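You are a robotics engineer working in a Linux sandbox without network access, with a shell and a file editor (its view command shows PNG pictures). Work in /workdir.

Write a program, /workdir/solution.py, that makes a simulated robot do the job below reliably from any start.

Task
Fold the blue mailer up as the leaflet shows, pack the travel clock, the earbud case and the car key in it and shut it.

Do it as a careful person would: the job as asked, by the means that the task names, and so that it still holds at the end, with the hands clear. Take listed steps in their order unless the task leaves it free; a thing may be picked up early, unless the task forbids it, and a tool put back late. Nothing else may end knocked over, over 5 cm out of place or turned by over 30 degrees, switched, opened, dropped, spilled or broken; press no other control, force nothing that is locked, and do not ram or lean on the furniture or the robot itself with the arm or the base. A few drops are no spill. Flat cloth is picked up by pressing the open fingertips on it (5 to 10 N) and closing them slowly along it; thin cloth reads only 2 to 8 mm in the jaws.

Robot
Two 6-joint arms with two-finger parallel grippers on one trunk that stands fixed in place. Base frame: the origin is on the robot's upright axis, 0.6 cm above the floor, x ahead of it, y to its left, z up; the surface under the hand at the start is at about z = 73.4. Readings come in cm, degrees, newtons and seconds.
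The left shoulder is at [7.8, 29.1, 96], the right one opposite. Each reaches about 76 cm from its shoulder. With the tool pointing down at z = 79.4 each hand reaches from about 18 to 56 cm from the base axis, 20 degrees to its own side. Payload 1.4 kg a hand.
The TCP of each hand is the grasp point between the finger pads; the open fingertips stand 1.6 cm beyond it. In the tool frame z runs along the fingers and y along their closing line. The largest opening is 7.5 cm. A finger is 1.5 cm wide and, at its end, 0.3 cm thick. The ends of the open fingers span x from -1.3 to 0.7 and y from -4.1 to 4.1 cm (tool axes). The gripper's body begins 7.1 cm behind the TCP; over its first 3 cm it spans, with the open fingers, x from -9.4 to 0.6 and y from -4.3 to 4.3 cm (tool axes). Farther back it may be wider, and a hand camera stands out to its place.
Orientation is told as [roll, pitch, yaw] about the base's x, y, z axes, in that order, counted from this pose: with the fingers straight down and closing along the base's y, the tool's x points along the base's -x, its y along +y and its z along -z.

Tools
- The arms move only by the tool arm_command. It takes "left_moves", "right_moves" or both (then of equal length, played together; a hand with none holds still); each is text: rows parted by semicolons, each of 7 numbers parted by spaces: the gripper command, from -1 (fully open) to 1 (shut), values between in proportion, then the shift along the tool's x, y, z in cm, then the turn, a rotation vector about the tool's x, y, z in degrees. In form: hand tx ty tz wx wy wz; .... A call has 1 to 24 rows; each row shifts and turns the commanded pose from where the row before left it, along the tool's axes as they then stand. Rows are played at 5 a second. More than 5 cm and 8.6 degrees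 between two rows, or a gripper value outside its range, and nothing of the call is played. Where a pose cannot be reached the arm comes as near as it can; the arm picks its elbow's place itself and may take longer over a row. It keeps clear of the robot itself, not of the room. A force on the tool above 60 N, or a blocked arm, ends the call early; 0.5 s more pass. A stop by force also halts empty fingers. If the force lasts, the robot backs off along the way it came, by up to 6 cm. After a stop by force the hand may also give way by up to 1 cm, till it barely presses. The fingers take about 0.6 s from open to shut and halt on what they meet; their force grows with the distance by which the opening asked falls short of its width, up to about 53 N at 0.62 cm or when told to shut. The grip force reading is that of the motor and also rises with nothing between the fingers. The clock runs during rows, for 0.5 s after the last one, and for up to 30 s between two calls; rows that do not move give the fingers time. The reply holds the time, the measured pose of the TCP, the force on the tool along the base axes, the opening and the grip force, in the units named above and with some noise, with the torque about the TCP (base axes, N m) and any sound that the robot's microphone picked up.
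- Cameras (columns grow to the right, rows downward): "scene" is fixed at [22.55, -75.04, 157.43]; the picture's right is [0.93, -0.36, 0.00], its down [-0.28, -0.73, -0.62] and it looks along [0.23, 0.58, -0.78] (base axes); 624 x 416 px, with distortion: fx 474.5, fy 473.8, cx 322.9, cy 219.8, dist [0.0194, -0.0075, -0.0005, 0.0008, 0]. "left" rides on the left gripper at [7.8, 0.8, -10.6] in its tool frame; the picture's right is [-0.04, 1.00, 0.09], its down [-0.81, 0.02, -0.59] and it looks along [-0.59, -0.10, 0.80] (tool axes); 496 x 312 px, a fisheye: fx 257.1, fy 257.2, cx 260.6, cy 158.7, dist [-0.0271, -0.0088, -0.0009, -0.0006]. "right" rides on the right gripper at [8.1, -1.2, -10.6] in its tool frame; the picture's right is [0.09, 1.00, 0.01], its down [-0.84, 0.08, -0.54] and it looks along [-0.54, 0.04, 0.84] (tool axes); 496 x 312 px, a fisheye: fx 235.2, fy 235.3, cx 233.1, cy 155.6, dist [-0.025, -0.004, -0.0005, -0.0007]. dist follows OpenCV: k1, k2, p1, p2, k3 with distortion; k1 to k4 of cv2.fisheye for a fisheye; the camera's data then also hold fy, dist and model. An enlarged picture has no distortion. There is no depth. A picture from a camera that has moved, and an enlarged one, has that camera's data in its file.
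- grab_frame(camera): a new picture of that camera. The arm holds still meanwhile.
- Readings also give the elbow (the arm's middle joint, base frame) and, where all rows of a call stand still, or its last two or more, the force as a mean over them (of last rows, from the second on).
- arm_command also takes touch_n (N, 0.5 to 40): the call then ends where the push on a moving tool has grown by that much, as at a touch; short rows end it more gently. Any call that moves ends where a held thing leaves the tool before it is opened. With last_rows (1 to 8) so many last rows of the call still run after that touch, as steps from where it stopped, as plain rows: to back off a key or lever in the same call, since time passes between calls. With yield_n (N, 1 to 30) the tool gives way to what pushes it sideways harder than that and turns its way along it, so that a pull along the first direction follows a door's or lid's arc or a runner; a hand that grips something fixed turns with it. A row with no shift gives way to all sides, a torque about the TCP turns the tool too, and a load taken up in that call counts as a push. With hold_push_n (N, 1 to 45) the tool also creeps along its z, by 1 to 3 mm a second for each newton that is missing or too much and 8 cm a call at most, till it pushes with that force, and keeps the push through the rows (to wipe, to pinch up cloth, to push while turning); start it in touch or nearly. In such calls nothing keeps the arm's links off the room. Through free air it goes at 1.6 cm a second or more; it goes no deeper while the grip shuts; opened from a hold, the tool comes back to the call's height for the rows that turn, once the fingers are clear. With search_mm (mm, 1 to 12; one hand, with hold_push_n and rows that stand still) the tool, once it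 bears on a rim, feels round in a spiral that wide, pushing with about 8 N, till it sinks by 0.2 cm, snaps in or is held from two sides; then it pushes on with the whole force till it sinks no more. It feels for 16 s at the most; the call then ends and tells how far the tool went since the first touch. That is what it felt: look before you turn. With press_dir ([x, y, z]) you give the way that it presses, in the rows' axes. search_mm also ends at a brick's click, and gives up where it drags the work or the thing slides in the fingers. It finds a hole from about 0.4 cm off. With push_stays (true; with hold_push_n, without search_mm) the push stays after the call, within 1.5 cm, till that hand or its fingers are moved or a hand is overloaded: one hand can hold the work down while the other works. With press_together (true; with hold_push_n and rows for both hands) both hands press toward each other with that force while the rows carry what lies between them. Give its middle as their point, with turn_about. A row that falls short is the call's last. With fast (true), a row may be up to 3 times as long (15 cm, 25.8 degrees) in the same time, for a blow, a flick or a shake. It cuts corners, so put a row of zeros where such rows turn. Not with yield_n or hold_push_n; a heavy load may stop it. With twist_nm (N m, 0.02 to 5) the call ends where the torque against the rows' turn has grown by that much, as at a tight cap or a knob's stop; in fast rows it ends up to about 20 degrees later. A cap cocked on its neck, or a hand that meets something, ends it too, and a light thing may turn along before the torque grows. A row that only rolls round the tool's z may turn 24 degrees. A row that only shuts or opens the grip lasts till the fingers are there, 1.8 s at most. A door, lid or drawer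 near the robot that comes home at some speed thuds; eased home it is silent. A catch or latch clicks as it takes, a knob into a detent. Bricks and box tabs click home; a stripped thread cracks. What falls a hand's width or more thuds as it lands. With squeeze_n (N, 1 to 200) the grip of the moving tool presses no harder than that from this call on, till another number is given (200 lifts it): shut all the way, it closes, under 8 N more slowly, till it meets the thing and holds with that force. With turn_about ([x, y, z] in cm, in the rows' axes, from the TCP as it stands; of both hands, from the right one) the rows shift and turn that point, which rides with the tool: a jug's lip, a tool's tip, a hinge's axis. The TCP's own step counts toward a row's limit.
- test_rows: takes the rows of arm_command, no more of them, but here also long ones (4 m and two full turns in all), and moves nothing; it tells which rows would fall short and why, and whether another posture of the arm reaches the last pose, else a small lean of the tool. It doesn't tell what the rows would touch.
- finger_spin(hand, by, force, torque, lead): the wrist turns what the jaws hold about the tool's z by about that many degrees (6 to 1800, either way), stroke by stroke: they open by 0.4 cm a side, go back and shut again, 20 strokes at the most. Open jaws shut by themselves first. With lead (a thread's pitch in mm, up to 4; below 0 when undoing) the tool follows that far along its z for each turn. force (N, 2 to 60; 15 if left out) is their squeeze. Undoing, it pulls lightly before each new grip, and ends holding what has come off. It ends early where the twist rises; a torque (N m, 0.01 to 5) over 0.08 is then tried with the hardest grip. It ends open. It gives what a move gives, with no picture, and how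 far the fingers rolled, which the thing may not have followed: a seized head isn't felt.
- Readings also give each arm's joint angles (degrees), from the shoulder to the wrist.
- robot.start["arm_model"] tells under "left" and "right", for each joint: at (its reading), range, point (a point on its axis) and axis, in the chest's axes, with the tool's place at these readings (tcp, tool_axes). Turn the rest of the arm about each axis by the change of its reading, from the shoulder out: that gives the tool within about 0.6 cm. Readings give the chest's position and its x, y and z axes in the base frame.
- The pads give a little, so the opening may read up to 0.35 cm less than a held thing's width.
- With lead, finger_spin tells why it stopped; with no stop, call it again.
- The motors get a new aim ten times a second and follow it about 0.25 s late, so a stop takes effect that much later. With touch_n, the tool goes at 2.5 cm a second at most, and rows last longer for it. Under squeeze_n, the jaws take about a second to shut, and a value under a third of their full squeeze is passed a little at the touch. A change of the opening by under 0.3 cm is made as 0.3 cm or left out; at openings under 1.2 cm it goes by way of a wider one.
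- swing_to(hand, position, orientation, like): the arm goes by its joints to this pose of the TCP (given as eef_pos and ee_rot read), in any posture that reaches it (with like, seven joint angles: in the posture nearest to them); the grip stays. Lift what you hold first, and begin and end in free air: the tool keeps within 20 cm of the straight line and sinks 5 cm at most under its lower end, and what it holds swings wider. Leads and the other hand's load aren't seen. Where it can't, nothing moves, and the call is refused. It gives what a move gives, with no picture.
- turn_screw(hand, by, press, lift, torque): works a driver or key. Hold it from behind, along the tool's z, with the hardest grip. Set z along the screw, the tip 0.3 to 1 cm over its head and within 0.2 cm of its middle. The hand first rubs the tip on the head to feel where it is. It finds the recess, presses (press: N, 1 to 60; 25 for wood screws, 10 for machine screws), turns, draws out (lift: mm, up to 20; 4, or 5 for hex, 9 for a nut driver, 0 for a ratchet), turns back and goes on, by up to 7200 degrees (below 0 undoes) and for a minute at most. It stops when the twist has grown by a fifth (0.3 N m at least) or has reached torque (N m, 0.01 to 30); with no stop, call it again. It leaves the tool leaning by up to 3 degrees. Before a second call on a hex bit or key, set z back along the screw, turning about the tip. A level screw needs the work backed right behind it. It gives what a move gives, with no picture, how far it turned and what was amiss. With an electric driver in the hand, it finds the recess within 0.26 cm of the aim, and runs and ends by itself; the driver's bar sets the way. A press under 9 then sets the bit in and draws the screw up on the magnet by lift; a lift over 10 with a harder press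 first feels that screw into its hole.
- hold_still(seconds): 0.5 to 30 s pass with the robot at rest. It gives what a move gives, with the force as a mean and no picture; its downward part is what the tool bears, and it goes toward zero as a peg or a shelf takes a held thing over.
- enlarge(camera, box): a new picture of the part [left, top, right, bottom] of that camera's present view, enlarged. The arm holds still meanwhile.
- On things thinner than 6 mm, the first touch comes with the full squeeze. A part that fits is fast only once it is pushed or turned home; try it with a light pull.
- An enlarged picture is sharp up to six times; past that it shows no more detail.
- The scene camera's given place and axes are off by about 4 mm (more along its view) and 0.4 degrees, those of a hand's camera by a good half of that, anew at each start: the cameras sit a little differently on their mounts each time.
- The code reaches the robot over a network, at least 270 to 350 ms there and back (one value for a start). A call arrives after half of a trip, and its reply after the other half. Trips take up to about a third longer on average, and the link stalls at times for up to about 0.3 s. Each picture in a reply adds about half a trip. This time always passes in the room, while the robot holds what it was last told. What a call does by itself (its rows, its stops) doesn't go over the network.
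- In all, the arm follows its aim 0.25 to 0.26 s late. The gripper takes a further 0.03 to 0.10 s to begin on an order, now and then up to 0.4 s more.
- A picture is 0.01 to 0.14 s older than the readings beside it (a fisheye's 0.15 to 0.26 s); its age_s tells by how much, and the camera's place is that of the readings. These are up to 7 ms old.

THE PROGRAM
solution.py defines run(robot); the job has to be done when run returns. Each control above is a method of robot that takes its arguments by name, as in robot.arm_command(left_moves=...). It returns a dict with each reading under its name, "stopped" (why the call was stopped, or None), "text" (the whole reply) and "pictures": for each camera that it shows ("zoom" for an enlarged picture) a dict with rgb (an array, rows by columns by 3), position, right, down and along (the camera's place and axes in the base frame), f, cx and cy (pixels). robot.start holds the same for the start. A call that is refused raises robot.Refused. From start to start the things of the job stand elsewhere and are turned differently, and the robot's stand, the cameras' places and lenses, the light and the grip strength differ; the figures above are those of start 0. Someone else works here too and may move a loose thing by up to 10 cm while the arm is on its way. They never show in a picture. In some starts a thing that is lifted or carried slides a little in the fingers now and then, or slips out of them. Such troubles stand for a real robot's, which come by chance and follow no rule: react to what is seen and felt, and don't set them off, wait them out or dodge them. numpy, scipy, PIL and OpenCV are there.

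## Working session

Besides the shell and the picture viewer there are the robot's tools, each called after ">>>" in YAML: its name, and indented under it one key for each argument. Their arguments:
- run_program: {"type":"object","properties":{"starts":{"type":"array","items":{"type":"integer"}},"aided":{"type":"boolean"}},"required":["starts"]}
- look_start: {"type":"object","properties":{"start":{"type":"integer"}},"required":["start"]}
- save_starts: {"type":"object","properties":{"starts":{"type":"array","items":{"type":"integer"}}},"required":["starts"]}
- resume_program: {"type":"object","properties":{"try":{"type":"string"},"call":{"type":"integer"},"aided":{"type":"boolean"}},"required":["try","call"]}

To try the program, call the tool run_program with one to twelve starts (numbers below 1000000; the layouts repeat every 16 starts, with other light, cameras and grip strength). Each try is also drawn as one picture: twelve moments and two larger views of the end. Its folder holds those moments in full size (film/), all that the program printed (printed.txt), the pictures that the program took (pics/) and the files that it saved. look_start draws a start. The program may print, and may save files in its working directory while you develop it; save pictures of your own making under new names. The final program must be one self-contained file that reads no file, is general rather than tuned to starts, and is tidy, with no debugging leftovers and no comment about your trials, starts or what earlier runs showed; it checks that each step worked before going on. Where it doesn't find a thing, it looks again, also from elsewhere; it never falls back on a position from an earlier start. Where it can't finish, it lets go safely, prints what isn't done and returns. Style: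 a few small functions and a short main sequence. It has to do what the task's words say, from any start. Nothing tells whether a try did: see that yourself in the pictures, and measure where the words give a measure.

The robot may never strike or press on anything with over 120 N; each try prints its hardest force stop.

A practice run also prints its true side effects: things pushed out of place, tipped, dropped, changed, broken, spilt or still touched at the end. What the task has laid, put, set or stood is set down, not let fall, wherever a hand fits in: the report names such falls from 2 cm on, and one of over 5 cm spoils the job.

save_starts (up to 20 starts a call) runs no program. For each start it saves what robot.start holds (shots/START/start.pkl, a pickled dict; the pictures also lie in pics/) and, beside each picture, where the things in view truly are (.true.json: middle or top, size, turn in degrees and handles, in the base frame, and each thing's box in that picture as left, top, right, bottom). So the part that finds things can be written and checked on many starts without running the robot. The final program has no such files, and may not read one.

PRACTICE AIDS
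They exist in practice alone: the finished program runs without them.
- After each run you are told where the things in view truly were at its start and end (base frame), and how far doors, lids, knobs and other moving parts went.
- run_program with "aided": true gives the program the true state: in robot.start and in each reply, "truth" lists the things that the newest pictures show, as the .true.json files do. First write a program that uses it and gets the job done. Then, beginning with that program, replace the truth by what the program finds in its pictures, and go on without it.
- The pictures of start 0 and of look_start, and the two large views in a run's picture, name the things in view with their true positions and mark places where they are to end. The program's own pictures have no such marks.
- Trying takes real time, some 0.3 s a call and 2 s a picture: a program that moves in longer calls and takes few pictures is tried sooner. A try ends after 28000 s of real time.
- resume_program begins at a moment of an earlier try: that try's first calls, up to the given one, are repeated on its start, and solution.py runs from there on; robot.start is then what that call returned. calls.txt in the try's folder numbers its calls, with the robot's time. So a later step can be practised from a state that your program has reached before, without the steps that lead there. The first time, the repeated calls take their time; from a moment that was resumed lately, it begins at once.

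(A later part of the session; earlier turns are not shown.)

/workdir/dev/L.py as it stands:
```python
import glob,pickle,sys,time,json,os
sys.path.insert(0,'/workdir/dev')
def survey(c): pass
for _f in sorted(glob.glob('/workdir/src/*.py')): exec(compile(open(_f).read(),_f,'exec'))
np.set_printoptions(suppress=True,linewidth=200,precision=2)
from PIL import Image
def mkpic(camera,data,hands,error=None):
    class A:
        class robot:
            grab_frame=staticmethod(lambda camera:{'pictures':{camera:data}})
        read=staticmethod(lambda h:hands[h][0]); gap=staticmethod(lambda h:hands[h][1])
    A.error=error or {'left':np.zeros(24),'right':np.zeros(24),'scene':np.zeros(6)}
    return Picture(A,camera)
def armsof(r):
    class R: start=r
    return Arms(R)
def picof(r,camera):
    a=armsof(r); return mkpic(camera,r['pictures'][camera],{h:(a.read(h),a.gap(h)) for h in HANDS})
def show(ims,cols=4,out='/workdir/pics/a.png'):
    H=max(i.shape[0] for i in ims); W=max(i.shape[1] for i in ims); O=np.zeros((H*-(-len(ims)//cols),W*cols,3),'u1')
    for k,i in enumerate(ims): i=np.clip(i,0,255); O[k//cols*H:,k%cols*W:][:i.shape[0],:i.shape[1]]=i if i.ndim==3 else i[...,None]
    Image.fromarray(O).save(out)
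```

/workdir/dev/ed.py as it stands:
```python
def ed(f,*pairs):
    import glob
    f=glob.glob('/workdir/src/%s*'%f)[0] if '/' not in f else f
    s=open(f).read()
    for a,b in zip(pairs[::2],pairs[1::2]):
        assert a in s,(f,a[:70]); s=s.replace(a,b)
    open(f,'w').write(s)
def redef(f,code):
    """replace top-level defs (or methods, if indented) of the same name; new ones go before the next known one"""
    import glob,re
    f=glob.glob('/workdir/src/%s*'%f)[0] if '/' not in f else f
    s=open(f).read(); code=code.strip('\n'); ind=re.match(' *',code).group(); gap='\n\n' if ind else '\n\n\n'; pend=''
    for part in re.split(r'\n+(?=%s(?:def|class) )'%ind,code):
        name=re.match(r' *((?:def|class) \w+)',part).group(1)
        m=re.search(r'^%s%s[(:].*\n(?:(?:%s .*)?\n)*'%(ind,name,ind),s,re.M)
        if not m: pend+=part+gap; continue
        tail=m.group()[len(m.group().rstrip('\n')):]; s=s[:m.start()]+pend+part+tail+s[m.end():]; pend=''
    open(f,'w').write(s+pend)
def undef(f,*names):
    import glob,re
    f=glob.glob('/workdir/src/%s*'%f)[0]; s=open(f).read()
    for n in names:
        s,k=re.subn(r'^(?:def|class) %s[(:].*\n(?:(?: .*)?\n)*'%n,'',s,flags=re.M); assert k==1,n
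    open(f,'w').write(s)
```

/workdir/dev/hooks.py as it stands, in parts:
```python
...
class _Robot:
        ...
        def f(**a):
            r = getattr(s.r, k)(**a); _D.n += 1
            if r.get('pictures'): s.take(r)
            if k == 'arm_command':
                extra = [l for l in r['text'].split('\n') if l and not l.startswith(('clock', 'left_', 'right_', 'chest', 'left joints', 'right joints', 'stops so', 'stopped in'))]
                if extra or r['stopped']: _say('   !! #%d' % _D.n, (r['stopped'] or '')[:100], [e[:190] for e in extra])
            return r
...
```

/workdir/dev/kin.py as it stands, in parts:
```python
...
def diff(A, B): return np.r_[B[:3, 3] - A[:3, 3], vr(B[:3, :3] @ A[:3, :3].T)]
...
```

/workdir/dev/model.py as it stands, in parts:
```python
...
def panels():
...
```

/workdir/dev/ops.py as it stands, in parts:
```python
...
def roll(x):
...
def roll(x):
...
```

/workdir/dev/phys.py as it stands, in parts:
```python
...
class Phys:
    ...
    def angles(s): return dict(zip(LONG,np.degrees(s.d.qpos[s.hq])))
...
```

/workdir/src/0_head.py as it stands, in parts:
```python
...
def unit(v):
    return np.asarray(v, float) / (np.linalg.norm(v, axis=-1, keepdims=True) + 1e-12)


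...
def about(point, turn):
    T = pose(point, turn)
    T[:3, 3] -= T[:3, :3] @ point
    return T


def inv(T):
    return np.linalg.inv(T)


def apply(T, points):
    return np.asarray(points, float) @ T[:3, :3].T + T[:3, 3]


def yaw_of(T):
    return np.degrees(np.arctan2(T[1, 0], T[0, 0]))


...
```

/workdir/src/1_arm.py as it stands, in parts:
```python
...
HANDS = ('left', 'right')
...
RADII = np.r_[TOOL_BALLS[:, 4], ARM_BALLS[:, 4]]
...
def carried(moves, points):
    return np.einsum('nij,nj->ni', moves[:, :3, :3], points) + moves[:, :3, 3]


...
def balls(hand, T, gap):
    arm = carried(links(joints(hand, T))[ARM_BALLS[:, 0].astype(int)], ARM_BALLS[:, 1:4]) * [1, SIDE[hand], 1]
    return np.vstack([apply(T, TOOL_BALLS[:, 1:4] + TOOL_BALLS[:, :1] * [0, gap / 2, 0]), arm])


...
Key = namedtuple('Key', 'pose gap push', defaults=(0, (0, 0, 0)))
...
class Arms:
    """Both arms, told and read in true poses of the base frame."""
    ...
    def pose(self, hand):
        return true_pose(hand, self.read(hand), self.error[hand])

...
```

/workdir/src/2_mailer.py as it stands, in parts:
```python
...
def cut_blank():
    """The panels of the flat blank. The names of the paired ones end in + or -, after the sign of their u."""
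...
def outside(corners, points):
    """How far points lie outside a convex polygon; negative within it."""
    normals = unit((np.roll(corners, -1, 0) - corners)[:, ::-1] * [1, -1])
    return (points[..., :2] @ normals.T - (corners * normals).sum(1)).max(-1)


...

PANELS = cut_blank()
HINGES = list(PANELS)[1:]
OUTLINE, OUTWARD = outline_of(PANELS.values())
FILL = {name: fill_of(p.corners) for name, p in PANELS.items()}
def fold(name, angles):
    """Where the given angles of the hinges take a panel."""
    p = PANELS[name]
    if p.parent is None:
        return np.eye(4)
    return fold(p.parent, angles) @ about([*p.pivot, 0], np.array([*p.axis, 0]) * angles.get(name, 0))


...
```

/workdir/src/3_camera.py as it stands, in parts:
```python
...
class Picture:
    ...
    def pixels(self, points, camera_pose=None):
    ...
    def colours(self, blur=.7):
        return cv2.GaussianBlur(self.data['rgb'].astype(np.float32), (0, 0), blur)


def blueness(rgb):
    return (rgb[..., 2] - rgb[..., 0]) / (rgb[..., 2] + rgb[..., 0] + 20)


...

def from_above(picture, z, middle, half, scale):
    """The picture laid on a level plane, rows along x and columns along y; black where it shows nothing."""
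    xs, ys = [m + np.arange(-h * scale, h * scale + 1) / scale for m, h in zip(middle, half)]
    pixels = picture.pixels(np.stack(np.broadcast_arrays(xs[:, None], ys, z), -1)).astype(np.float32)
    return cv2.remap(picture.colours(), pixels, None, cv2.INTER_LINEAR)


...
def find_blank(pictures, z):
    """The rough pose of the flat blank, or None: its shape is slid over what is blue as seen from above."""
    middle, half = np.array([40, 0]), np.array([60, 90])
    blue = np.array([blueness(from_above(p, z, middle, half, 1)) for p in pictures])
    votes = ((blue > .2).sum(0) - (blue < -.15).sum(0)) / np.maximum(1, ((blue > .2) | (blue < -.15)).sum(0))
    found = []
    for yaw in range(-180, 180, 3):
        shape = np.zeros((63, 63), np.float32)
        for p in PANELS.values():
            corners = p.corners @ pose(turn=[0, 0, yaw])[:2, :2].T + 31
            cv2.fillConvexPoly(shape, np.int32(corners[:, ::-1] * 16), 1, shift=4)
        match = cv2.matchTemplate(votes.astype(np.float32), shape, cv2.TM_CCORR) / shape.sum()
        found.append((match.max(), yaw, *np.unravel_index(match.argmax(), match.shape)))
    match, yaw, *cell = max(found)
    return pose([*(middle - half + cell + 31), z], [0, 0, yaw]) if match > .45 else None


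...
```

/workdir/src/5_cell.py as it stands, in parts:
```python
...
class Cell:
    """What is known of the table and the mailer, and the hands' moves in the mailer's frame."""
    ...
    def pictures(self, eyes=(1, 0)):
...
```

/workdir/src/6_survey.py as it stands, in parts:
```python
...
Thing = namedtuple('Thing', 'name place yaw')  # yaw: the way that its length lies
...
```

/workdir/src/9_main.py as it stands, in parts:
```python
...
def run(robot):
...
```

```bash
cd /workdir && head -12 runs/067_start9/printed.txt; sed -n 1,95p runs/067_start9/detail.txt | cut -c1-170
```

```text
crease back wall   #318 (41.1 -15.8 -2) B=80 be-=-38 F=24 lid=-12
crease back wall   #338 (41.1 -29.9 -7) B=86 be+=-40 be-=-41
raise front wall   #353 (43.4 -1.5 -46) F=48
turn mailer to robot   #369 (39.5 0.0 -90) 
fold back ear   #378 (39.5 0.1 -91) F=90
fold back ear   #388 (39.4 0.1 -91) 
fold front ear   #398 (39.5 0.1 -91) fe+=80
fold back ear~   #408 (41.9 0.1 -96) F=48
fold back ear~   #417 (41.9 0.3 -96) B=83 F=90
fold back ear~   #427 (41.9 0.2 -96) 
fold front ear~   #437 (42.0 0.2 -96) fe-=79
lift side flap~   #450 (41.9 -0.1 -96) o-=6
STEP crease back wall
#302 pin r tip [-2.6 -3.9 -0.4] lag [ 0.7  3.2  3.6 12.9 -0.   1.2] F [1.0, -0.6, 26.0] gap 0.0 
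#304 crease_back l tip [-2.2  3.2  4.2] lag [-0.2  0.6  0.1  1.   0.3 -0.4] F [-1.6, 3.0, 1.6] gap 0.0  | [-0.   0.   0.   0.1] t0 B=126
#306 crease_back l tip [-2.5  2.   1.1] lag [ 0.2 -0.4  1.6 -1.9  0.5 -0.3] F [2.2, 5.7, 27.6] gap 0.0  | [-0.   0.   0.   0.1] t0 B=161 be+=-76 be-=-76 flap=1 lid=-29
#308 crease_back l tip [-2.1 16.5  7.7] lag [-0.1  0.1 -0.1 -0.2  0.3  0.4] F [0.5, -0.3, -0.3] gap 0.0  | [ 0.  0.  0. -0.] t0 B=85 be-=-38 flap=1 lid=-10
#309 leave_base r tip [ -2.  -18.2   6.9] lag [ 0.  -0.2 -0.1 -0.6 -0.1  0.1] F [-1.8, -0.3, 0.0] gap 0.0 
LOOK   #318 (41.1 -15.8 -2) B=80 be-=-38 F=24 lid=-12
STEP crease back wall
#321 pin r tip [-2.1 -3.8 -0.3] lag [ 0.6  3.   3.2 13.1  0.2 -1.2] F [0.9, 0.5, 23.8] gap 0.0 
#323 crease_back l tip [-2.   2.8  4.3] lag [ 0.   0.2  0.1  0.3  0.  -0.4] F [-2.0, 4.2, 0.8] gap 0.0  | [ 0. -0.  0. -0.] t0 B=129 be+=-38 flap=1
#326 crease_back l tip [-2.5  1.9  0.6] lag [ 0.5 -0.7  2.7 -3.4  0.1  0.1] F [2.8, 4.7, 29.0] gap 0.0  | [ 0. -0.  0. -0.] t0 B=161 be+=-78 be-=-78 flap=1 lid=-31
#328 crease_back l tip [-2.  16.5  7.6] lag [ 0.   0.1 -0.3  0.1  0.4  0.2] F [0.6, 0.2, -1.3] gap 0.0  | [ 0. -0.  0. -0.] t0 B=94 be-=-43 flap=1
#329 leave_base r tip [ -1.9 -18.1   7.1] lag [ 0.1 -0.1  0.1  0.1 -0.4  0. ] F [-0.5, 1.3, 0.0] gap 0.0 
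LOOK   #338 (41.1 -29.9 -7) B=86 be+=-40 be-=-41
STEP raise front wall
#340 pinch r tip [-2.1 -8.4  1.5] lag [-0.1  0.2  0.1  0.7  0.3 -0.2] F [-0.3, -0.4, -1.0] gap 0.22 
#341 raise_front r tip [-1.9 -7.4  3.1] lag [ 0.1 -0.   0.2 -0.   0.1 -0.4] F [-0.9, 0.8, 0.9] gap 0.22 
#343 carry right tip [-7.9 24.3  3. ] lag [ 0.2  0.   0.2  0.4 -0.4 -0.1] F [-1.2, -1.2, 0.3] gap 0.22 
#344 let_go right tip [ -3.4 -11.3   9.2] lag [ 0.2  0.   0.1  0.  -0.1  0.3] F [1.2, -0.4, -0.4] gap 2.7 
LOOK   #353 (43.4 -1.5 -46) F=48
STEP turn mailer to robot
#356 pinch l tip [-2.1 -7.7  2.2] lag [-0.   0.1 -0.1  0.   0.2  0.3] F [-0.8, 0.5, 0.1] gap 0.22 
#357 face_robot l tip [-2.  -6.2  2.9] lag [ 0.2  0.1 -0.1  0.4 -0.4  0.2] F [1.2, -1.3, 1.2] gap 0.22 
#358 carry left tip [-9.6 -4.7  3.3] lag [ 0.3  0.1  0.   0.  -0.5  0.7] F [0.6, -0.7, 0.2] gap 0.22 
#359 face_robot l tip [-2.1 -7.2  2.6] lag [ 0.1  0.1 -0.  -0.1 -0.   0.1] F [1.4, -1.1, -0.6] gap 0.22 
#360 let_go left tip [ -3.6 -10.6   9. ] lag [ 0.1 -0.  -0.1  0.  -0.  -0.3] F [1.4, -0.8, -1.1] gap 2.7 
LOOK   #369 (39.5 0.0 -90) 
STEP fold back ear
#371 pinch l tip [-4.7 -7.6  2.5] lag [ 0.2 -0.1  0.1 -0.1 -0.6  0.1] F [-0.4, 0.3, 0.0] gap 0.22 
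#372 hold_front l tip [-4.8 -5.9  2.9] lag [ 0.5 -0.7  0.5 -1.9 -1.2 -0.8] F [-1.7, 1.2, 0.9] gap 0.22 
LOOK   #378 (39.5 0.1 -91) F=90
#379 hold_front left tip [-4.7 -6.   2.9] lag [ 0.5 -0.7  0.4 -1.8 -1.2 -0.9] F [-1.1, -0.4, 2.0] gap 0.22 
#381 fold_ear r tip [5.6 3.6 3.4] lag [ 0.1  0.2  0.3  0.7 -0.2  0.1] F [-0.5, -0.6, 1.0] gap 0.0 
#382 fold_ear r tip [19.1  2.1  7.9] lag [ 0.2  0.  -0.1 -0.1  0.3 -0.6] F [0.4, -0.3, -0.5] gap 0.0 
LOOK   #388 (39.4 0.1 -91) 
STEP fold front ear
#389 hold_front left tip [-4.7 -6.   2.8] lag [ 0.4 -0.7  0.4 -1.9 -1.1 -0.7] F [0.7, -0.2, 1.7] gap 0.22 
#391 fold_ear r tip [ 5.9 -3.3  3. ] lag [ 0.3 -0.1 -0.1 -0.8 -0.5 -0.4] F [0.8, -0.3, 0.0] gap 0.0 
#392 fold_ear r tip [19.1 -1.9  7.9] lag [ 0.   0.1 -0.1 -0.3  0.2 -0.2] F [-0.3, -0.4, -1.5] gap 0.0 
LOOK   #398 (39.5 0.1 -91) fe+=80
STEP fold back ear~
#399 let_go left tip [ 9.1 -6.   9. ] lag [ 0.1  0.1 -0.   0.1  0.1  0.3] F [-1.6, 0.4, -0.7] gap 2.7 
LOOK   #408 (41.9 0.1 -96) F=48
#410 pinch l tip [-4.6 -7.6  2.5] lag [ 0.2  0.1  0.2  0.2 -0.6  0. ] F [-0.7, -0.4, 2.0] gap 0.22 
#411 hold_front l tip [-4.7 -5.9  2.9] lag [ 0.7  0.8  0.6  2.4 -1.6  0.7] F [-1.0, -1.1, 3.1] gap 0.22 
LOOK   #417 (41.9 0.3 -96) B=83 F=90
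#418 hold_front right tip [-5.  -5.9  2.9] lag [ 0.7  0.8  0.5  2.4 -1.6  0.7] F [-1.3, 0.0, 1.8] gap 0.22 
#420 fold_ear r tip [5.6 3.6 3.4] lag [ 0.  -0.2  0.3 -0.5 -0.1 -0.1] F [-0.7, 0.3, 1.0] gap 0.0 
#421 fold_ear r tip [19.1  1.9  7.9] lag [-0.  -0.  -0.1 -0.1  0.   0.4] F [-0.1, 0.1, -1.3] gap 0.0 
LOOK   #427 (41.9 0.2 -96) 
STEP fold front ear~
#428 hold_front right tip [-4.9 -5.9  2.9] lag [ 0.7  0.8  0.5  2.3 -1.5  0.7] F [-0.7, -0.7, 3.7] gap 0.22 
#430 fold_ear r tip [ 6.1 -3.2  3.2] lag [ 0.4  0.2  0.   0.5 -0.9  0.1] F [0.1, 0.9, 0.7] gap 0.0 
#431 fold_ear r tip [19.3 -1.9  7.8] lag [ 0.   0.1 -0.2  0.2  0.1  0.2] F [-1.0, -0.4, -0.4] gap 0.0 
LOOK   #437 (42.0 0.2 -96) fe-=79
STEP lift side flap~
#438 hold_front right tip [-5.4 -6.5  2.4] lag [ 2.8  3.6  2.2  9.8 -6.3  2.1] F [1.8, 3.2, 19.9] gap 0.22 
#440 prise r tip [21.4 -1.4  1.5] lag [ 0.1 -0.1  0.2 -0.2 -0.3 -0.2] F [0.4, -0.2, 0.1] gap 4.03 
#441 prise r tip [20.5 -1.4  0.2] lag [ 0.2  3.7 -0.3 10.3 -1.4 -1.7] F [2.6, 11.8, 6.8] gap 4.12 
#442 prise r tip [15.2 -1.1  5.1] lag [-0.   0.4 -0.2  0.6  0.1 -0.3] F [-0.3, 1.4, -1.4] gap 4.03 
#443 prise r tip [22.9 -1.5  9.2] lag [-0.  -0.  -0.1 -0.1  0.1  0.6] F [0.5, -0.2, -1.0] gap 4.03 
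#444 hold_front right tip [-5.1 -6.1  2.9] lag [ 0.5  0.6  0.6  1.6 -1.5  0.8] F [-1.5, -1.3, 0.6] gap 0.22 
LOOK   #450 (41.9 -0.1 -96) o-=6
STEP raise side wall~
#451 hold_front right tip [-4.8 -6.1  2.9] lag [ 0.5  0.6  0.6  1.5 -1.4  0.8] F [-0.2, 0.0, 1.1] gap 0.22 
#453 pinch r tip [19.2 -1.5  2.8] lag [ 0.   0.   0.2 -0.2 -0.1 -0. ] F [-0.6, 0.3, 0.2] gap 0.0 
#454 let_go left tip [25.2 -3.5  6.8] lag [-0.1  0.1 -0.1 -0.   0.2  0.3] F [-0.8, 0.1, -1.9] gap 0.0 
#455 let_go right tip [-9.  -5.9  9. ] lag [ 0.1  0.1 -0.1  0.1 -0.  -0.1] F [-1.2, -0.1, -0.4] gap 2.73 
LOOK   #464 (44.2 -0.4 -91) F=48 t-=10
STEP turn mailer to robot~
#466 pinch l tip [-2.1 -7.8  2.4] lag [-0.1 -0.1  0.1 -0.5 -0.  -0.3] F [-1.3, -0.3, -0.1] gap 0.22 
#467 face_robot l tip [-1.9 -6.1  3.2] lag [ 0.3  0.1  0.2 -0.1 -1.2  0.1] F [-1.6, 0.1, 1.0] gap 0.22 
#468 carry right tip [ -1.9 -10.7   3.2] lag [ 0.4  0.   0.  -0.3 -1.1  0.2] F [2.6, 0.8, 0.9] gap 0.22 
#469 face_robot l tip [-2.  -7.   2.8] lag [ 0.3  0.   0.1 -0.5 -0.7  0.1] F [0.2, 0.6, 1.5] gap 0.22 
#470 let_go right tip [ -3.3 -10.5   9.2] lag [ 0.1  0.2 -0.1 -0.  -0.1  0.3] F [0.5, 0.7, -0.5] gap 2.73 
LOOK   #479 (40.1 -0.0 -90) 
STEP raise side wall~
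#481 pinch l tip [-4.6 -7.6  2.5] lag [ 0.2  0.2  0.2  0.1 -0.5 -0.2] F [-0.7, -0.5, 0.8] gap 0.22 
#482 hold_front l tip [-4.7 -5.9  3. ] lag [ 0.6  0.8  0.6  2.3 -1.2  0.7] F [-2.7, -0.5, 2.9] gap 0.22 
LOOK   #488 (40.1 0.1 -91) F=90
#489 hold_front right tip [-4.8 -5.9  2.9] lag [ 0.5  0.9  0.5  2.2 -1.3  0.7] F [-0.7, -0.5, 1.5] gap 0.22 
#491 pinch r tip [19.5 -1.6  2. ] lag [-0.1 -0.1  0.5 -1.1  0.2 -0. ] F [0.3, 1.1, 1.5] gap 0.19 
#492 raise_side r tip [11.2 -1.6 10. ] lag [-0.1  0.5  0.   1.2 -0.3  0.2] F [-1.7, 3.0, -1.7] gap 0.19 
#493 raise_side r tip [16.4 -1.4 13.8] lag [ 0.1  0.  -0.  -0.  -0.   0.2] F [0.1, -0.3, -1.4] gap 4.0 
LOOK   #499 (40.2 0.0 -90) fe-=84 o-=35
STEP set back wall upright~
#500 hold_front right tip [-4.8 -6.   2.9] lag [ 0.6  0.8  0.5  2.  -1.6  1. ] F [-0.4, -0.9, 4.7] gap 0.22 
#502 nudge_back r tip [17.4  8.2 13.3] lag [ 0.1  0.1  0.1  0.4 -0.3  0.4] F [0.2, 0.7, 0.1] gap 0.0 
LOOK   #508 (40.2 -0.0 -90) B=94
STEP lock side wall~
#509 hold_front right tip [-4.8 -6.   2.9] lag [ 0.7  0.9  0.7  2.4 -1.8  1.1] F [-1.4, -0.1, 1.9] gap 0.22 
#512 roll_side r tip [12.  -1.2  8.5] lag [ 0.1  0.3  0.   0.4 -0.4 -0.1] F [-2.0, 2.7, 1.0] gap 4.5  | [ 0.  -0.   0.  -0.3] t0 B=91 be-=-61 fe-=89 i-=5 o-=85 t-=20
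#514 roll_side r tip [ 8.  -1.1  4.1] lag [ 0.5 -0.1  0.4 -0.4 -1.2  0.1] F [-0.7, 1.1, 3.5] gap 4.5  | [ 0.1 -0.   0.  -0.3] t0 B=86 be-=-63 fe-=89 i-=33 o-=88 t-=99
#517 roll_side r tip [ 9.5 -1.5  2.9] lag [ 0.  -0.   0.1  0.  -0.1 -0.1] F [-0.8, 1.4, 0.1] gap 1.15  | [ 0.1 -0.   0.  -0.4] t0 B=83 be-=-61 fe-=90 i-=99 o-=90 t-=80
#519 roll_side r tip [ 9.5 -1.5  2.9] lag [ 0.   0.   0.1  0.1 -0.  -0.1] F [-1.5, 1.1, 3.2] gap 0.87  | [ 0.1  0.1  0.  -0.6] t0 B=83 be-=-61 fe-=90 i-=100 o-=90 t-=81
```

View /workdir/runs/067_start9/film.png

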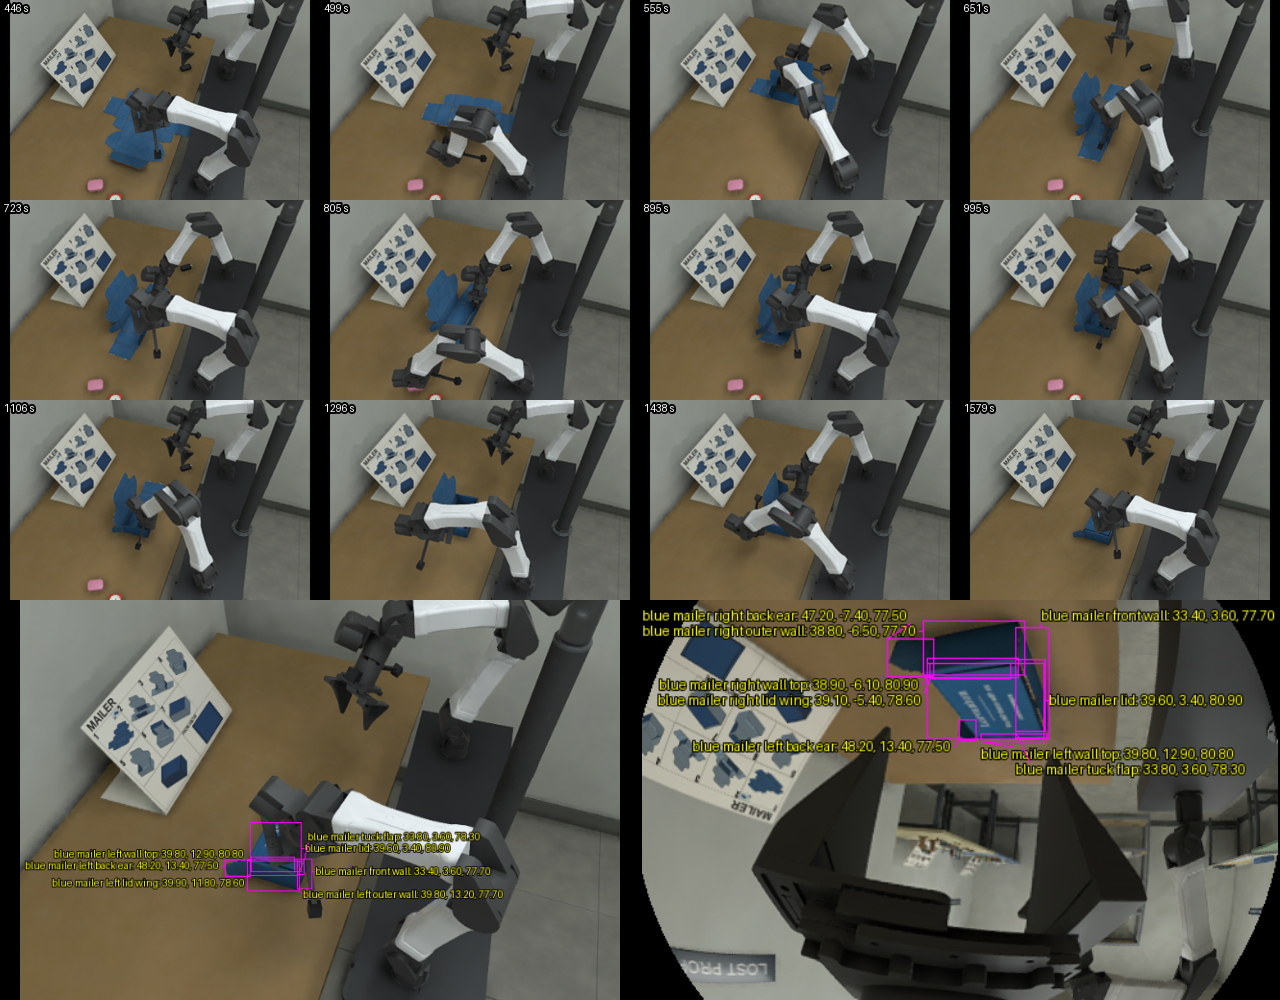

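```bash
cd /workdir/dev && cat > V.py <<'EOF'
"""vision bench helpers"""
from L import *
import L as _L
def files(run): return sorted(f for r in run.split(',') for f in glob.glob('/workdir/runs/%s*/L*.pkl'%r))
def load(f):
    d=pickle.load(open(f,'rb')); err=d['after']['arms']['error']
    d['P']=[mkpic(p['camera'],dict(p['data'],rgb=cv2.imdecode(p['data']['rgb'],1)),p['hands'],err) for p in d['pics']]
    d['name']=f.split('/')[-2][:3]+f.split('/')[-2][9:].rjust(3,'_')+os.path.basename(f)[:-4]
    return d
def cell(st):
    c=Cell.__new__(Cell); st=dict(st); a=st.pop('arms'); c.arms=Arms.__new__(Arms); c.arms.error=a['error']; c.arms.reply=a['reply']; c.arms.aim={h:Key(*k) for h,k in a['aim'].items()}; c.arms.trim={h:np.zeros(6) for h in HANDS}
    c.things={n:Thing(*t) for n,t in st.pop('things',{}).items()}; st['angles']=dict(st['angles']); c.__dict__.update(st); return c
def overlay(p,box,angles,col=(255,255,0),im=None,s=1,gain=1.3):
    if im is None: im=cv2.resize(np.clip(p.data['rgb']*gain,0,255).astype('u1'),None,fx=s,fy=s,interpolation=cv2.INTER_CUBIC)
    for n,P in PANELS.items():
        C=P.corners; pts=np.vstack([np.linspace(a,b,6) for a,b in zip(C,np.roll(C,-1,0))])
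        px=(p.pixels(apply(box@fold(n,angles),np.c_[pts,np.zeros(len(pts))]))+.5)*s-.5
        cv2.polylines(im,[np.int32(np.clip(px,-3000,3000)*16)],True,col,1,cv2.LINE_AA,4)
    return im
def find(run,n): return [f for f in files(run) if pickle.load(open(f,'rb'))['n']==n][-1]
if __name__=='__main__':
    ims=[]
    for n in sys.argv[2:]:
        d=load(find(sys.argv[1],int(n))); print(d['name'],{k:round(v) for k,v in d['truth']['angles'].items()})
        row=[cv2.resize(np.clip(p.data['rgb']*1.3,0,255).astype('u1'),(400,252),interpolation=cv2.INTER_AREA) for p in d['P']]; ims+=(row+[row[0]*0]*5)[:5]
    show(ims,5)
EOF
python3 V.py 067 369 388 398 450 508
```

```text
067__9L019_turn_mailer_to_robot {'front': 48, 'front ear-': 1, 'inner-': 1, 'top-': 1, 'outer-': 0, 'front ear+': 1, 'back ear-': -40, 'outer+': 0, 'wing-': 0, 'back': 85, 'top+': 1, 'flap': 1, 'inner+': 1, 'lid': -13, 'wing+': 0}
067__9L021_fold_back_ear {'front': 90, 'front ear-': 1, 'inner-': 1, 'top-': 1, 'outer-': 0, 'front ear+': 1, 'back ear-': -40, 'outer+': 0, 'wing-': 0, 'back': 84, 'lid': -13, 'wing+': 0}
067__9L022_fold_front_ear {'front': 90, 'front ear-': 1, 'inner-': 1, 'top-': 1, 'outer-': 0, 'front ear+': 80, 'back ear-': -40, 'outer+': 0, 'wing-': 0, 'back': 84, 'lid': -13, 'wing+': 0}
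067__9L027_lift_side_flap~ {'front': 90, 'front ear-': 79, 'outer-': 6, 'front ear+': 80, 'outer+': 0, 'back': 83, 'top+': 1, 'inner+': 1, 'lid': -13, 'wing+': 0, 'back ear+': -43}
067__9L032_set_back_wall_upright~ {'front': 89, 'front ear-': 84, 'inner-': 1, 'outer-': 35, 'front ear+': 80, 'outer+': 0, 'back': 94, 'top+': 1, 'inner+': 1, 'lid': -12, 'wing+': 0, 'back ear+': -42}
```

View /workdir/pics/a.png

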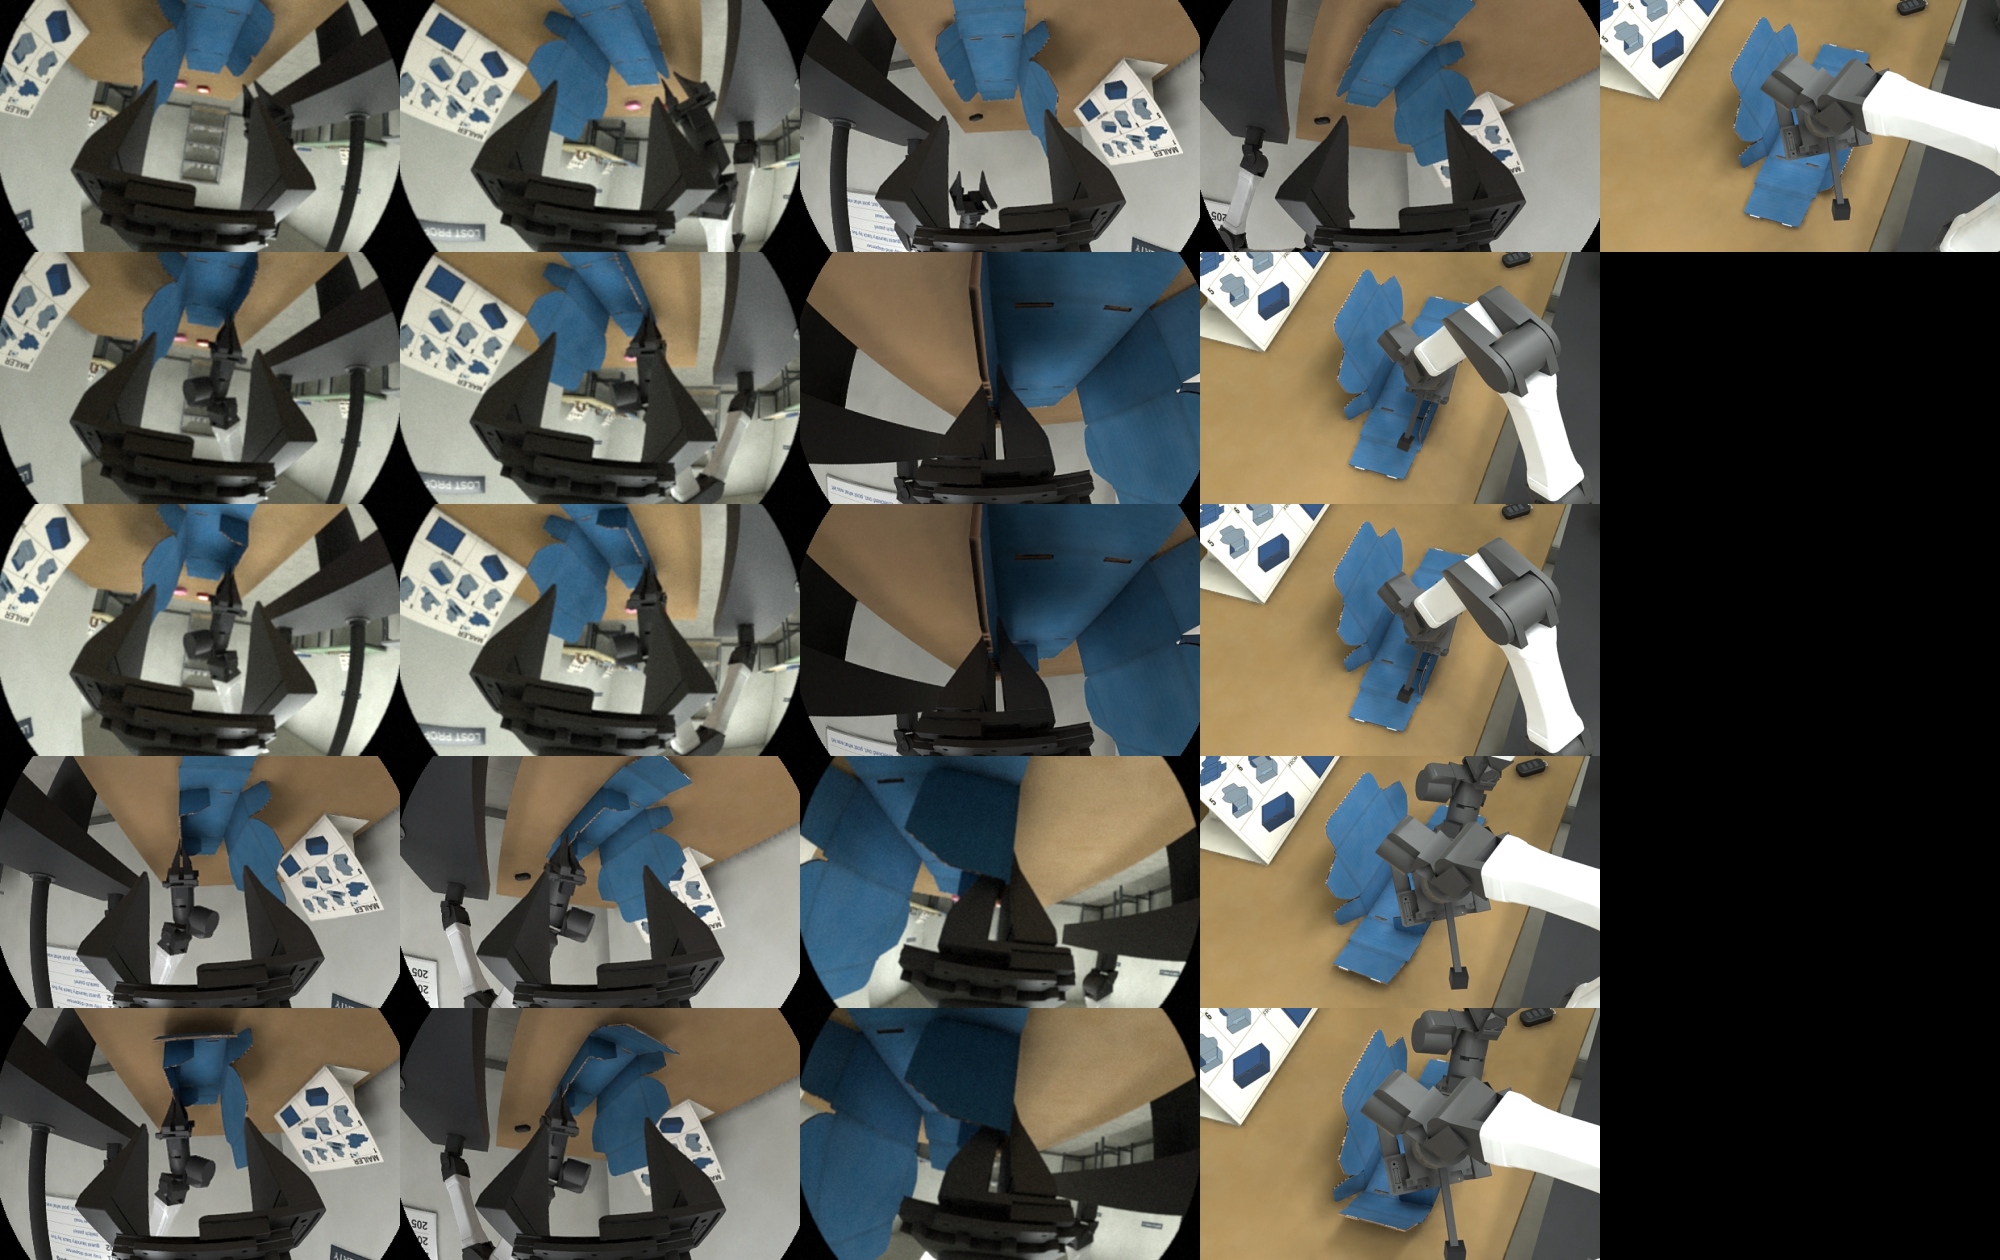

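```bash
cd /workdir/dev && cat > /tmp/p.py <<'EOF'
from ed import *
redef('3_', '''
def laid_on(picture, plane, half, scale):
    """The picture laid on a plane, rows along the plane's x and columns along its y; black where it shows nothing."""
    xs, ys = [np.arange(-h * scale, h * scale + 1) / scale for h in half]
    pixels = picture.pixels(apply(plane, np.stack(np.broadcast_arrays(xs[:, None], ys, 0), -1))).astype(np.float32)
    return cv2.remap(picture.colours(), pixels, None, cv2.INTER_LINEAR)


def from_above(x):
    pass
''')
undef('3_','from_above')
ed('3_',"from_above(p, z, middle, half, 1)","laid_on(p, pose([*middle, z]), half, 1)")
EOF
python3 - < /tmp/p.py; cat > ../src/4_fit.py <<'EOF'


# ---------------------------------------------------------------- the mailer's state from pictures

RINGS = [np.vstack([np.linspace([*a, 0], [*b, 0], int(np.linalg.norm(b - a) / 1.6) + 1, endpoint=False)
                    for a, b in zip(p.corners, np.roll(p.corners, -1, 0))]) for p in PANELS.values()]
RING_ENDS = np.cumsum([0] + [len(ring) for ring in RINGS])
OWNER = np.repeat(np.arange(len(RINGS)), np.diff(RING_ENDS))
FOLLOWER = np.concatenate([np.roll(np.arange(a, b), -1) for a, b in zip(RING_ENDS, RING_ENDS[1:])])
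WITHIN = np.array([outside(p.corners, np.dstack(np.mgrid[-128:128, -128:128] + .5) / 4) < 0 for p in PANELS.values()])
SWINGS = {'front': (0, 105), 'back': (0, 110), 'lid': (-35, 95), 'flap': (-10, 115), 'front ear': (-60, 120), 'back ear': (-90, 120),
          'wing': (-30, 125), 'outer': (0, 91), 'top': (0, 100), 'inner': (-5, 125)}
# A state is the mailer's x, y and yaw, followed by the angles of its hinges.
STATE = ['x', 'y', 'yaw'] + HINGES
LEAST, MOST = np.transpose([SWINGS.get(name.rstrip('+-'), (-999, 999)) for name in STATE])


def state_of(box, angles):
    return np.array([*box[:2, 3], yaw_of(box), *map(angles.get, HINGES)])


class Evidence:
    """Pictures, all turned toward the mailer and brought to one scale, against which a state can be scored."""
    SCALE, HALF = 5, 40

    def __init__(self, pictures, middle, level):
        self.level, self.eyes = level, np.array([p.pose[:3, 3] for p in pictures])
        self.lenses, self.blue, self.edges = map(np.array, zip(*[self.study(p, middle) for p in pictures]))

    def study(self, picture, middle):
        """The projection, how much each pixel speaks for card, and the edges there with their angles doubled."""
        T = looking(picture.pose[:3, 3], middle)
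        far = np.linalg.norm(middle - T[:3, 3])
        lens = np.array([[0, far, self.HALF], [far, 0, self.HALF], [0, 0, 1 / self.SCALE]]) * self.SCALE @ inv(T)[:3]
        rgb = laid_on(picture, T @ pose([0, 0, far]), [self.HALF] * 2, self.SCALE)
        blue, hidden = blueness(rgb), np.uint8((rgb.max(2) < 12) | (picture.camera == 'scene'))
        for hand, k in picture.hands.items():
            for (x, y, z), radius in zip(apply(lens, balls(hand, k.pose, k.gap)), RADII):
                if z > radius + 2:
                    cv2.circle(hidden, (int(x / z), int(y / z)), int((1.3 * radius / z + .04) * far * self.SCALE), 1, -1)
        hidden = (hidden > 0) & (np.abs(blue) < .14)
        logs = np.log(rgb + 15)
        edges = ((cv2.Sobel(logs, -1, 0, 1) - 1j * cv2.Sobel(logs, -1, 1, 0)) ** 2).mean(2)
        near = np.ones((5, 5))
        edges *= cv2.dilate(np.uint8(blue > .15), near) * cv2.erode(cv2.medianBlur(np.uint8(~hidden), 7), near) / (np.abs(edges) + .12)
        edges = cv2.GaussianBlur(np.dstack([edges.real, edges.imag]), (0, 0), 1) @ np.complex64([1, 1j])
        return lens, np.clip((blue - .13) / .12, -1, 1) * ~hidden, edges

    def score(self, state, sharp=True):
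        """How well a state explains the pictures, in square centimetres of card."""
        frames = pose([*state[:2], self.level], [0, 0, state[2]]) @ folded(state[3:])
        points = carried(frames[OWNER], np.vstack(RINGS))
        eyes = (self.eyes - frames[:, None, :3, 3]) @ frames[:, :3, :3]
        faces = points + .15 * np.sign(eyes[OWNER, :, 2].T)[..., None] * frames[OWNER, :3, 2]
        seen = faces @ self.lenses[:, :, :3].swapaxes(1, 2) + self.lenses[:, None, :, 3]
        pixels, total = seen[..., :2] / np.maximum(seen[..., 2:], 3), 0
        for blue, corners in zip(self.blue, np.int32(pixels * 16)):
            card = np.zeros(blue.shape, np.uint8)
            for a, b in zip(RING_ENDS, RING_ENDS[1:]):
                cv2.fillConvexPoly(card, corners[a:b], 1, shift=4)
            total += cv2.mean(blue, card)[0] * cv2.countNonZero(card) / self.SCALE ** 2
        if not sharp:
            return total
        middles = np.float32(((points + points[FOLLOWER]) / 2 - frames[:, None, :3, 3]) @ frames[:, :3, :3])
        (u, v, z), (eye_u, eye_v, eye_z) = middles.transpose(2, 0, 1)[:, :, None], np.float32(eyes).transpose(2, 0, 1)[..., None]
        share = z / (z - eye_z + 1e-6)
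        cells = [np.uint8(np.clip(4 * (a + share * (b - a)) + 128, 0, 255)) for a, b in ((u, eye_u), (v, eye_v))]
        covered = (WITHIN[np.arange(len(frames))[:, None, None], cells[0], cells[1]] & (z * np.sign(eye_z) < -.2)).any(0)
        columns, rows = np.int32(np.clip((pixels + pixels[:, FOLLOWER]) / 2 + .5, 0, 2 * self.HALF * self.SCALE)).transpose(2, 0, 1)
        strokes = (pixels[:, FOLLOWER] - pixels) @ [1, -1j]
        along = (self.edges[np.arange(len(rows))[:, None], rows, columns] * strokes ** 2).real / (np.abs(strokes) + .1)
        return total + ((along - .2 * np.abs(strokes)) * ~covered).sum() / self.SCALE


def climb(merit, state, ways, sizes):
    """Go uphill from a state, by ever smaller steps along the given ways."""
    best = merit(state)
    for size, way, sign in product(sizes, ways, (1, -1)):
        while (value := merit(trial := np.clip(state + sign * size * way, LEAST, MOST))) > best:
            state, best = trial, value
    return state


def fit_state(evidence, before, expected):
    """The state that best explains the pictures. What they do not show is taken to be as it was, or as expected."""
    def merit(state, sharp=True):
        off = np.minimum(np.abs(state - before), np.abs(state - expected))[3:]
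        return evidence.score(state, sharp) - 3 * np.log1p((off / 12) ** 2).sum()

    def rough(state):
        return merit(state, False)
    axis = dict(zip(STATE, np.eye(len(STATE))))
    slides = [axis['x'], axis['y'], 4 * axis['yaw']]
    hinges = [h for h in HINGES if 'top' not in h]
    bends = [10 * axis[h] for h in hinges] + [10 * (axis[a] - axis[b]) for a, b in
                                              (('back', 'lid'), ('lid', 'flap'), ('outer+', 'inner+'), ('outer-', 'inner-'))]
    state = max((climb(rough, s, slides, (4, 2, 2, 1, 1, .5)) for s in (expected, before)), key=rough)
    for _ in range(3):
        start = state = climb(merit, state, slides + bends, (.5, .25))
        for i in map(STATE.index, hinges):
            trials = [state + (angle - state[i]) * axis[STATE[i]] for angle in np.arange(LEAST[i], MOST[i], 7)]
            state = max([state] + [climb(merit, s, [axis[STATE[i]]], [2.5]) for s in sorted(trials, key=merit)[-2:]], key=merit)
        if np.abs(state - start).max() < 10:
            break
    return climb(merit, state, slides + bends, (.2, .1, .05))
EOF
cat > /tmp/p.py <<'EOF'
from ed import *
ed('0_',"def inv(T):",'''def looking(eye, target):
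    """A frame at the eye with its z toward the target and its y level."""
    ray = unit(np.subtract(target, eye))
    T = pose(eye)
    T[:3, 1], T[:3, 2] = unit(np.cross([0, 0, 1], ray)), ray
    T[:3, 0] = np.cross(T[:3, 1], ray)
    return T


def inv(T):''')
redef('5_','''
def gaze(eye, target):
    """The pose at which a hand's camera stands at the eye and sees the target past its fingertips."""
    return Key(looking(eye, target) @ pose(turn=[0, 19, 0]) @ pose([-8, 0, 10.6]), 7.5)
''')
redef('2_','''
def folded(angles):
    """Where the angles of the hinges, in their order, take the panels."""
    frames = {'base': np.eye(4)}
    for name, angle in zip(HINGES, np.radians(angles)):
        frames[name] = frames[PANELS[name].parent] @ (TURNS[name] @ [1, np.cos(angle), np.sin(angle)])
    return np.array(list(frames.values()))


def fold(name, angles):
    return folded([angles.get(hinge, 0) for hinge in HINGES])[list(PANELS).index(name)]
''')
ed('2_',"PANELS = cut_blank()",'''def turn_of(panel):
    """The parts of a hinge's turn that go with 1, with its angle's cosine and with its sine."""
    none, quarter, half = [about([*panel.pivot, 0], np.array([*panel.axis, 0]) * angle) for angle in (0, 90, 180)]
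    return np.dstack([none + half, none - half, 2 * quarter - none - half]) / 2


PANELS = cut_blank()''',"OUTLINE, OUTWARD =","TURNS = {name: turn_of(PANELS[name]) for name in HINGES}\nOUTLINE, OUTWARD =")
EOF
python3 - < /tmp/p.py; cat > vb.py <<'EOF'
"""bench of fit_state: vb.py runs [first:last]"""
from V import *
SH=lambda n: {'front': 'F', 'back': 'B'}.get(n, n if n in ('lid', 'flap') else ''.join(w[0] for w in n.split()) + n[-1])
def bench(run,sl=slice(None)):
    prev=None; out={}; E=[]
    for f in files(run)[sl]:
        d=load(f)
        if d['tag'].startswith(('cal','survey','close')) : continue
        b,a=d['before'],d['after']; exp=state_of(b['box'],b['angles'])
        if prev is None: before=exp.copy()
        else:
            before=prev[0]; keep=np.abs(exp-prev[1])<1e-6; exp=np.where(keep,before,exp)
        t=time.time(); ev=Evidence(d['P'],apply(b['box'],[0,3,5]),b['level']); s=fit_state(ev,before,exp); t=time.time()-t
        T=d['truth']; e=s[:3]-state_of(T['box'],a['angles'])[:3]; E.append(e); ang=dict(zip(HINGES,s[3:])); tr=dict(T['angles'])
        for k in '+-':
            ang['inner'+k]+=ang.pop('top'+k)
            if 'top'+k in tr and 'inner'+k in tr: tr['inner'+k]+=tr['top'+k]
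            else: tr.pop('inner'+k,0)
        bf=dict(zip(HINGES,before[3:])); bf['inner+']+=bf['top+']; bf['inner-']+=bf['top-']
        print(d['n'],d['tag'][:14],'%.0fs'%t,e.round(1),' '.join('%s=%.0f(%.0f)'%(SH(n),v,tr[n]) if n in tr else '%s:%.0f'%(SH(n),v) for n,v in ang.items() if (abs(v-tr[n])>5 if n in tr else abs(v-bf[n])>7)),flush=True)
        prev=s,state_of(a['box'],a['angles']); out[d['n']]=s
    print('rms',np.sqrt(np.mean(np.square(E),0))); pickle.dump(out,open('/tmp/vb_%s_%s.pkl'%(run,sl.start),'wb'))
if __name__=='__main__': bench(sys.argv[1],slice(*[int(x) if x else None for x in (sys.argv[2] if len(sys.argv)>2 else ':').split(':')]))
EOF
export OMP_NUM_THREADS=1 OPENBLAS_NUM_THREADS=1; (timeout 560 python3 vb.py 067 0:26 > /tmp/a.txt 2>&1 &) ; timeout 560 python3 vb.py 067 26: > /tmp/b.txt 2>&1; sleep 15; cat /tmp/a.txt /tmp/b.txt
```

```text
318 crease back wa 2s [-0.2  0.  -0.3] F=44(24) lid=-4(-12) flap=-6(1) be+:-40 w+=-5(0) fe-=14(-0) w-=-7(1)
338 crease back wa 2s [-0.  -0.6 -0.7] F=70(24) B=78(86) lid=-4(-13) fe+=18(1) be+=-35(-40)
353 raise front wa 1s [0.1 0.1 0.6] w+=8(0)
369 turn mailer to 1s [-0.  -0.   0.2] 
378 fold back ear 2s [ 0.5  0.4 -2.8] F=98(90) be+:-41 w+=-5(0) o+=6(0) fe-=-20(1) be-=-23(-40) w-=9(0) o-=27(0) i-=125(2)
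388 fold back ear 1s [ 0.5  0.4 -2.4] F=96(90) fe-=-18(1) be-=-24(-40) w-=8(0) o-=28(0) i-=125(2)
398 fold front ear 1s [ 0.2  0.4 -1.7] fe-=-8(1) be-=-28(-40) o-=28(0) i-=125(2)
408 fold back ear~ 2s [ 0.1 -0.   0.1] 
417 fold back ear~ 1s [ 0.  -0.1 -0.1] 
427 fold back ear~ 1s [ 0.   0.  -0.1] 
437 fold front ear 1s [-0.   0.  -0.3] 
450 lift side flap 1s [ 0.   0.1 -0.3] i-:15
464 raise side wal 1s [-0.1  0.1 -0.1] 
479 turn mailer to 1s [-0.1  0.   0.3] 
488 raise side wal 1s [-0.1 -0.1  0.1] be+=-47(-42)
499 raise side wal 1s [-0.1 -0.1 -0.2] i+=-5(2) i-:23
508 set back wall  1s [-0.1 -0.1 -0.3] i+=82(2)
541 lock side wall 1s [ 0.2 -0.1 -0.6] fe+=86(80) i+=98(2) fe-=80(90) be-=-56(-62) i-=94(179)
550 set back wall  1s [ 0.  -0.4  0.1] lid=-18(-10) fe+=86(80) i+=98(2) be-:-64 i-=91(179)
560 lift side flap 2s [0.  0.1 0.1] lid=-18(-10) i-=62(179)
569 lift side flap 1s [-0.  -0.   0.3] lid=-18(-11) i-=63(179)
582 lift side flap 1s [-0.1  0.  -0.1] i+:52 i-=62(179)
596 raise side wal 2s [-0.   0.1 -0.1] o+=0(6) i+=23(8) i-=62(179)
605 lift side flap 1s [ 0.  -0.   0.2] i-=68(179)
618 lift side flap 1s [0.1 0.  0.6] o+=2(7) fe-:93 i-=68(179)
632 raise side wal 1s [ 0.   0.1 -0. ] i+=24(9) fe-:84 i-=68(179)
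rms [0.17 0.2  0.85]
641 raise side wal 1s [-0.   0.   0.4] i-=187(179)
652 raise side wal 1s [-0.  -0.   0.3] o+=26(35) i+=32(11) i-=185(179)
679 lock side wall 1s [0.1 0.  0.1] fe+=84(90) be+=-75(-69) i+=185(179) i-=187(179)
698 pack earbud ca 1s [0.1 0.1 0.2] i+=185(179) i-=185(179)
717 pack car key 1s [0.1 0.1 0.2] be+=-74(-69) i+=185(179) i-=185(179)
739 pack travel cl 1s [0.  0.1 0.1] i+=185(179) i-=185(179)
748 fold lids wing 1s [-0.   0.   0.5] fe+=84(90) i+=185(179) i-=185(179)
764 fold lids wing 1s [-0.   0.1  0.8] lid=-8(-2) fe+=82(90) i+=187(179) w-=-4(1)
775 turn mailer to 1s [0.1 0.  0. ] lid=-8(-2) fe+=83(90) i+=187(179) i-=185(179)
790 turn mailer to 1s [-0.   0.1  0.3] lid=-8(-2) fe+=84(90) i+=186(179) i-=185(179)
799 fold lids wing 1s [-0.1  0.1  0.3] lid=-8(-2) fe+=82(90) be+=-64(-69) i+=188(179) i-=185(179)
815 fold lids wing 1s [-0.4  0.   1.4] F=96(90) be+=-64(-71) i+=189(179) i-=186(179)
831 fold lids wing 1s [ 0.   0.1 -0.4] fe+=80(90) be+=-64(-70) w+=102(95) i+=189(179) be-:-69 i-=185(179)
844 crease lids fl 1s [ 0.2 -0.1 -0.1] F=82(90) B=88(82) lid=-7(2) flap:56 fe+=72(90) w+=100(95) i+=189(179) be-:-55 i-=187(179)
854 shut lid~ 1s [ 0.2  0.  -0.1] B=87(82) lid=-5(2) i+=185(179) w-=101(95) i-=187(179)
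885 shut lid~ 2s [ 0.1 -0.   0.7] w+=100(90) i+=185(179) be-:-62 i-=187(179)
916 shut lid~ 2s [-0.1 -0.   0.6] w+=112(89) i+=185(179) w-=118(95) i-=187(179)
rms [0.13 0.06 0.51]
```

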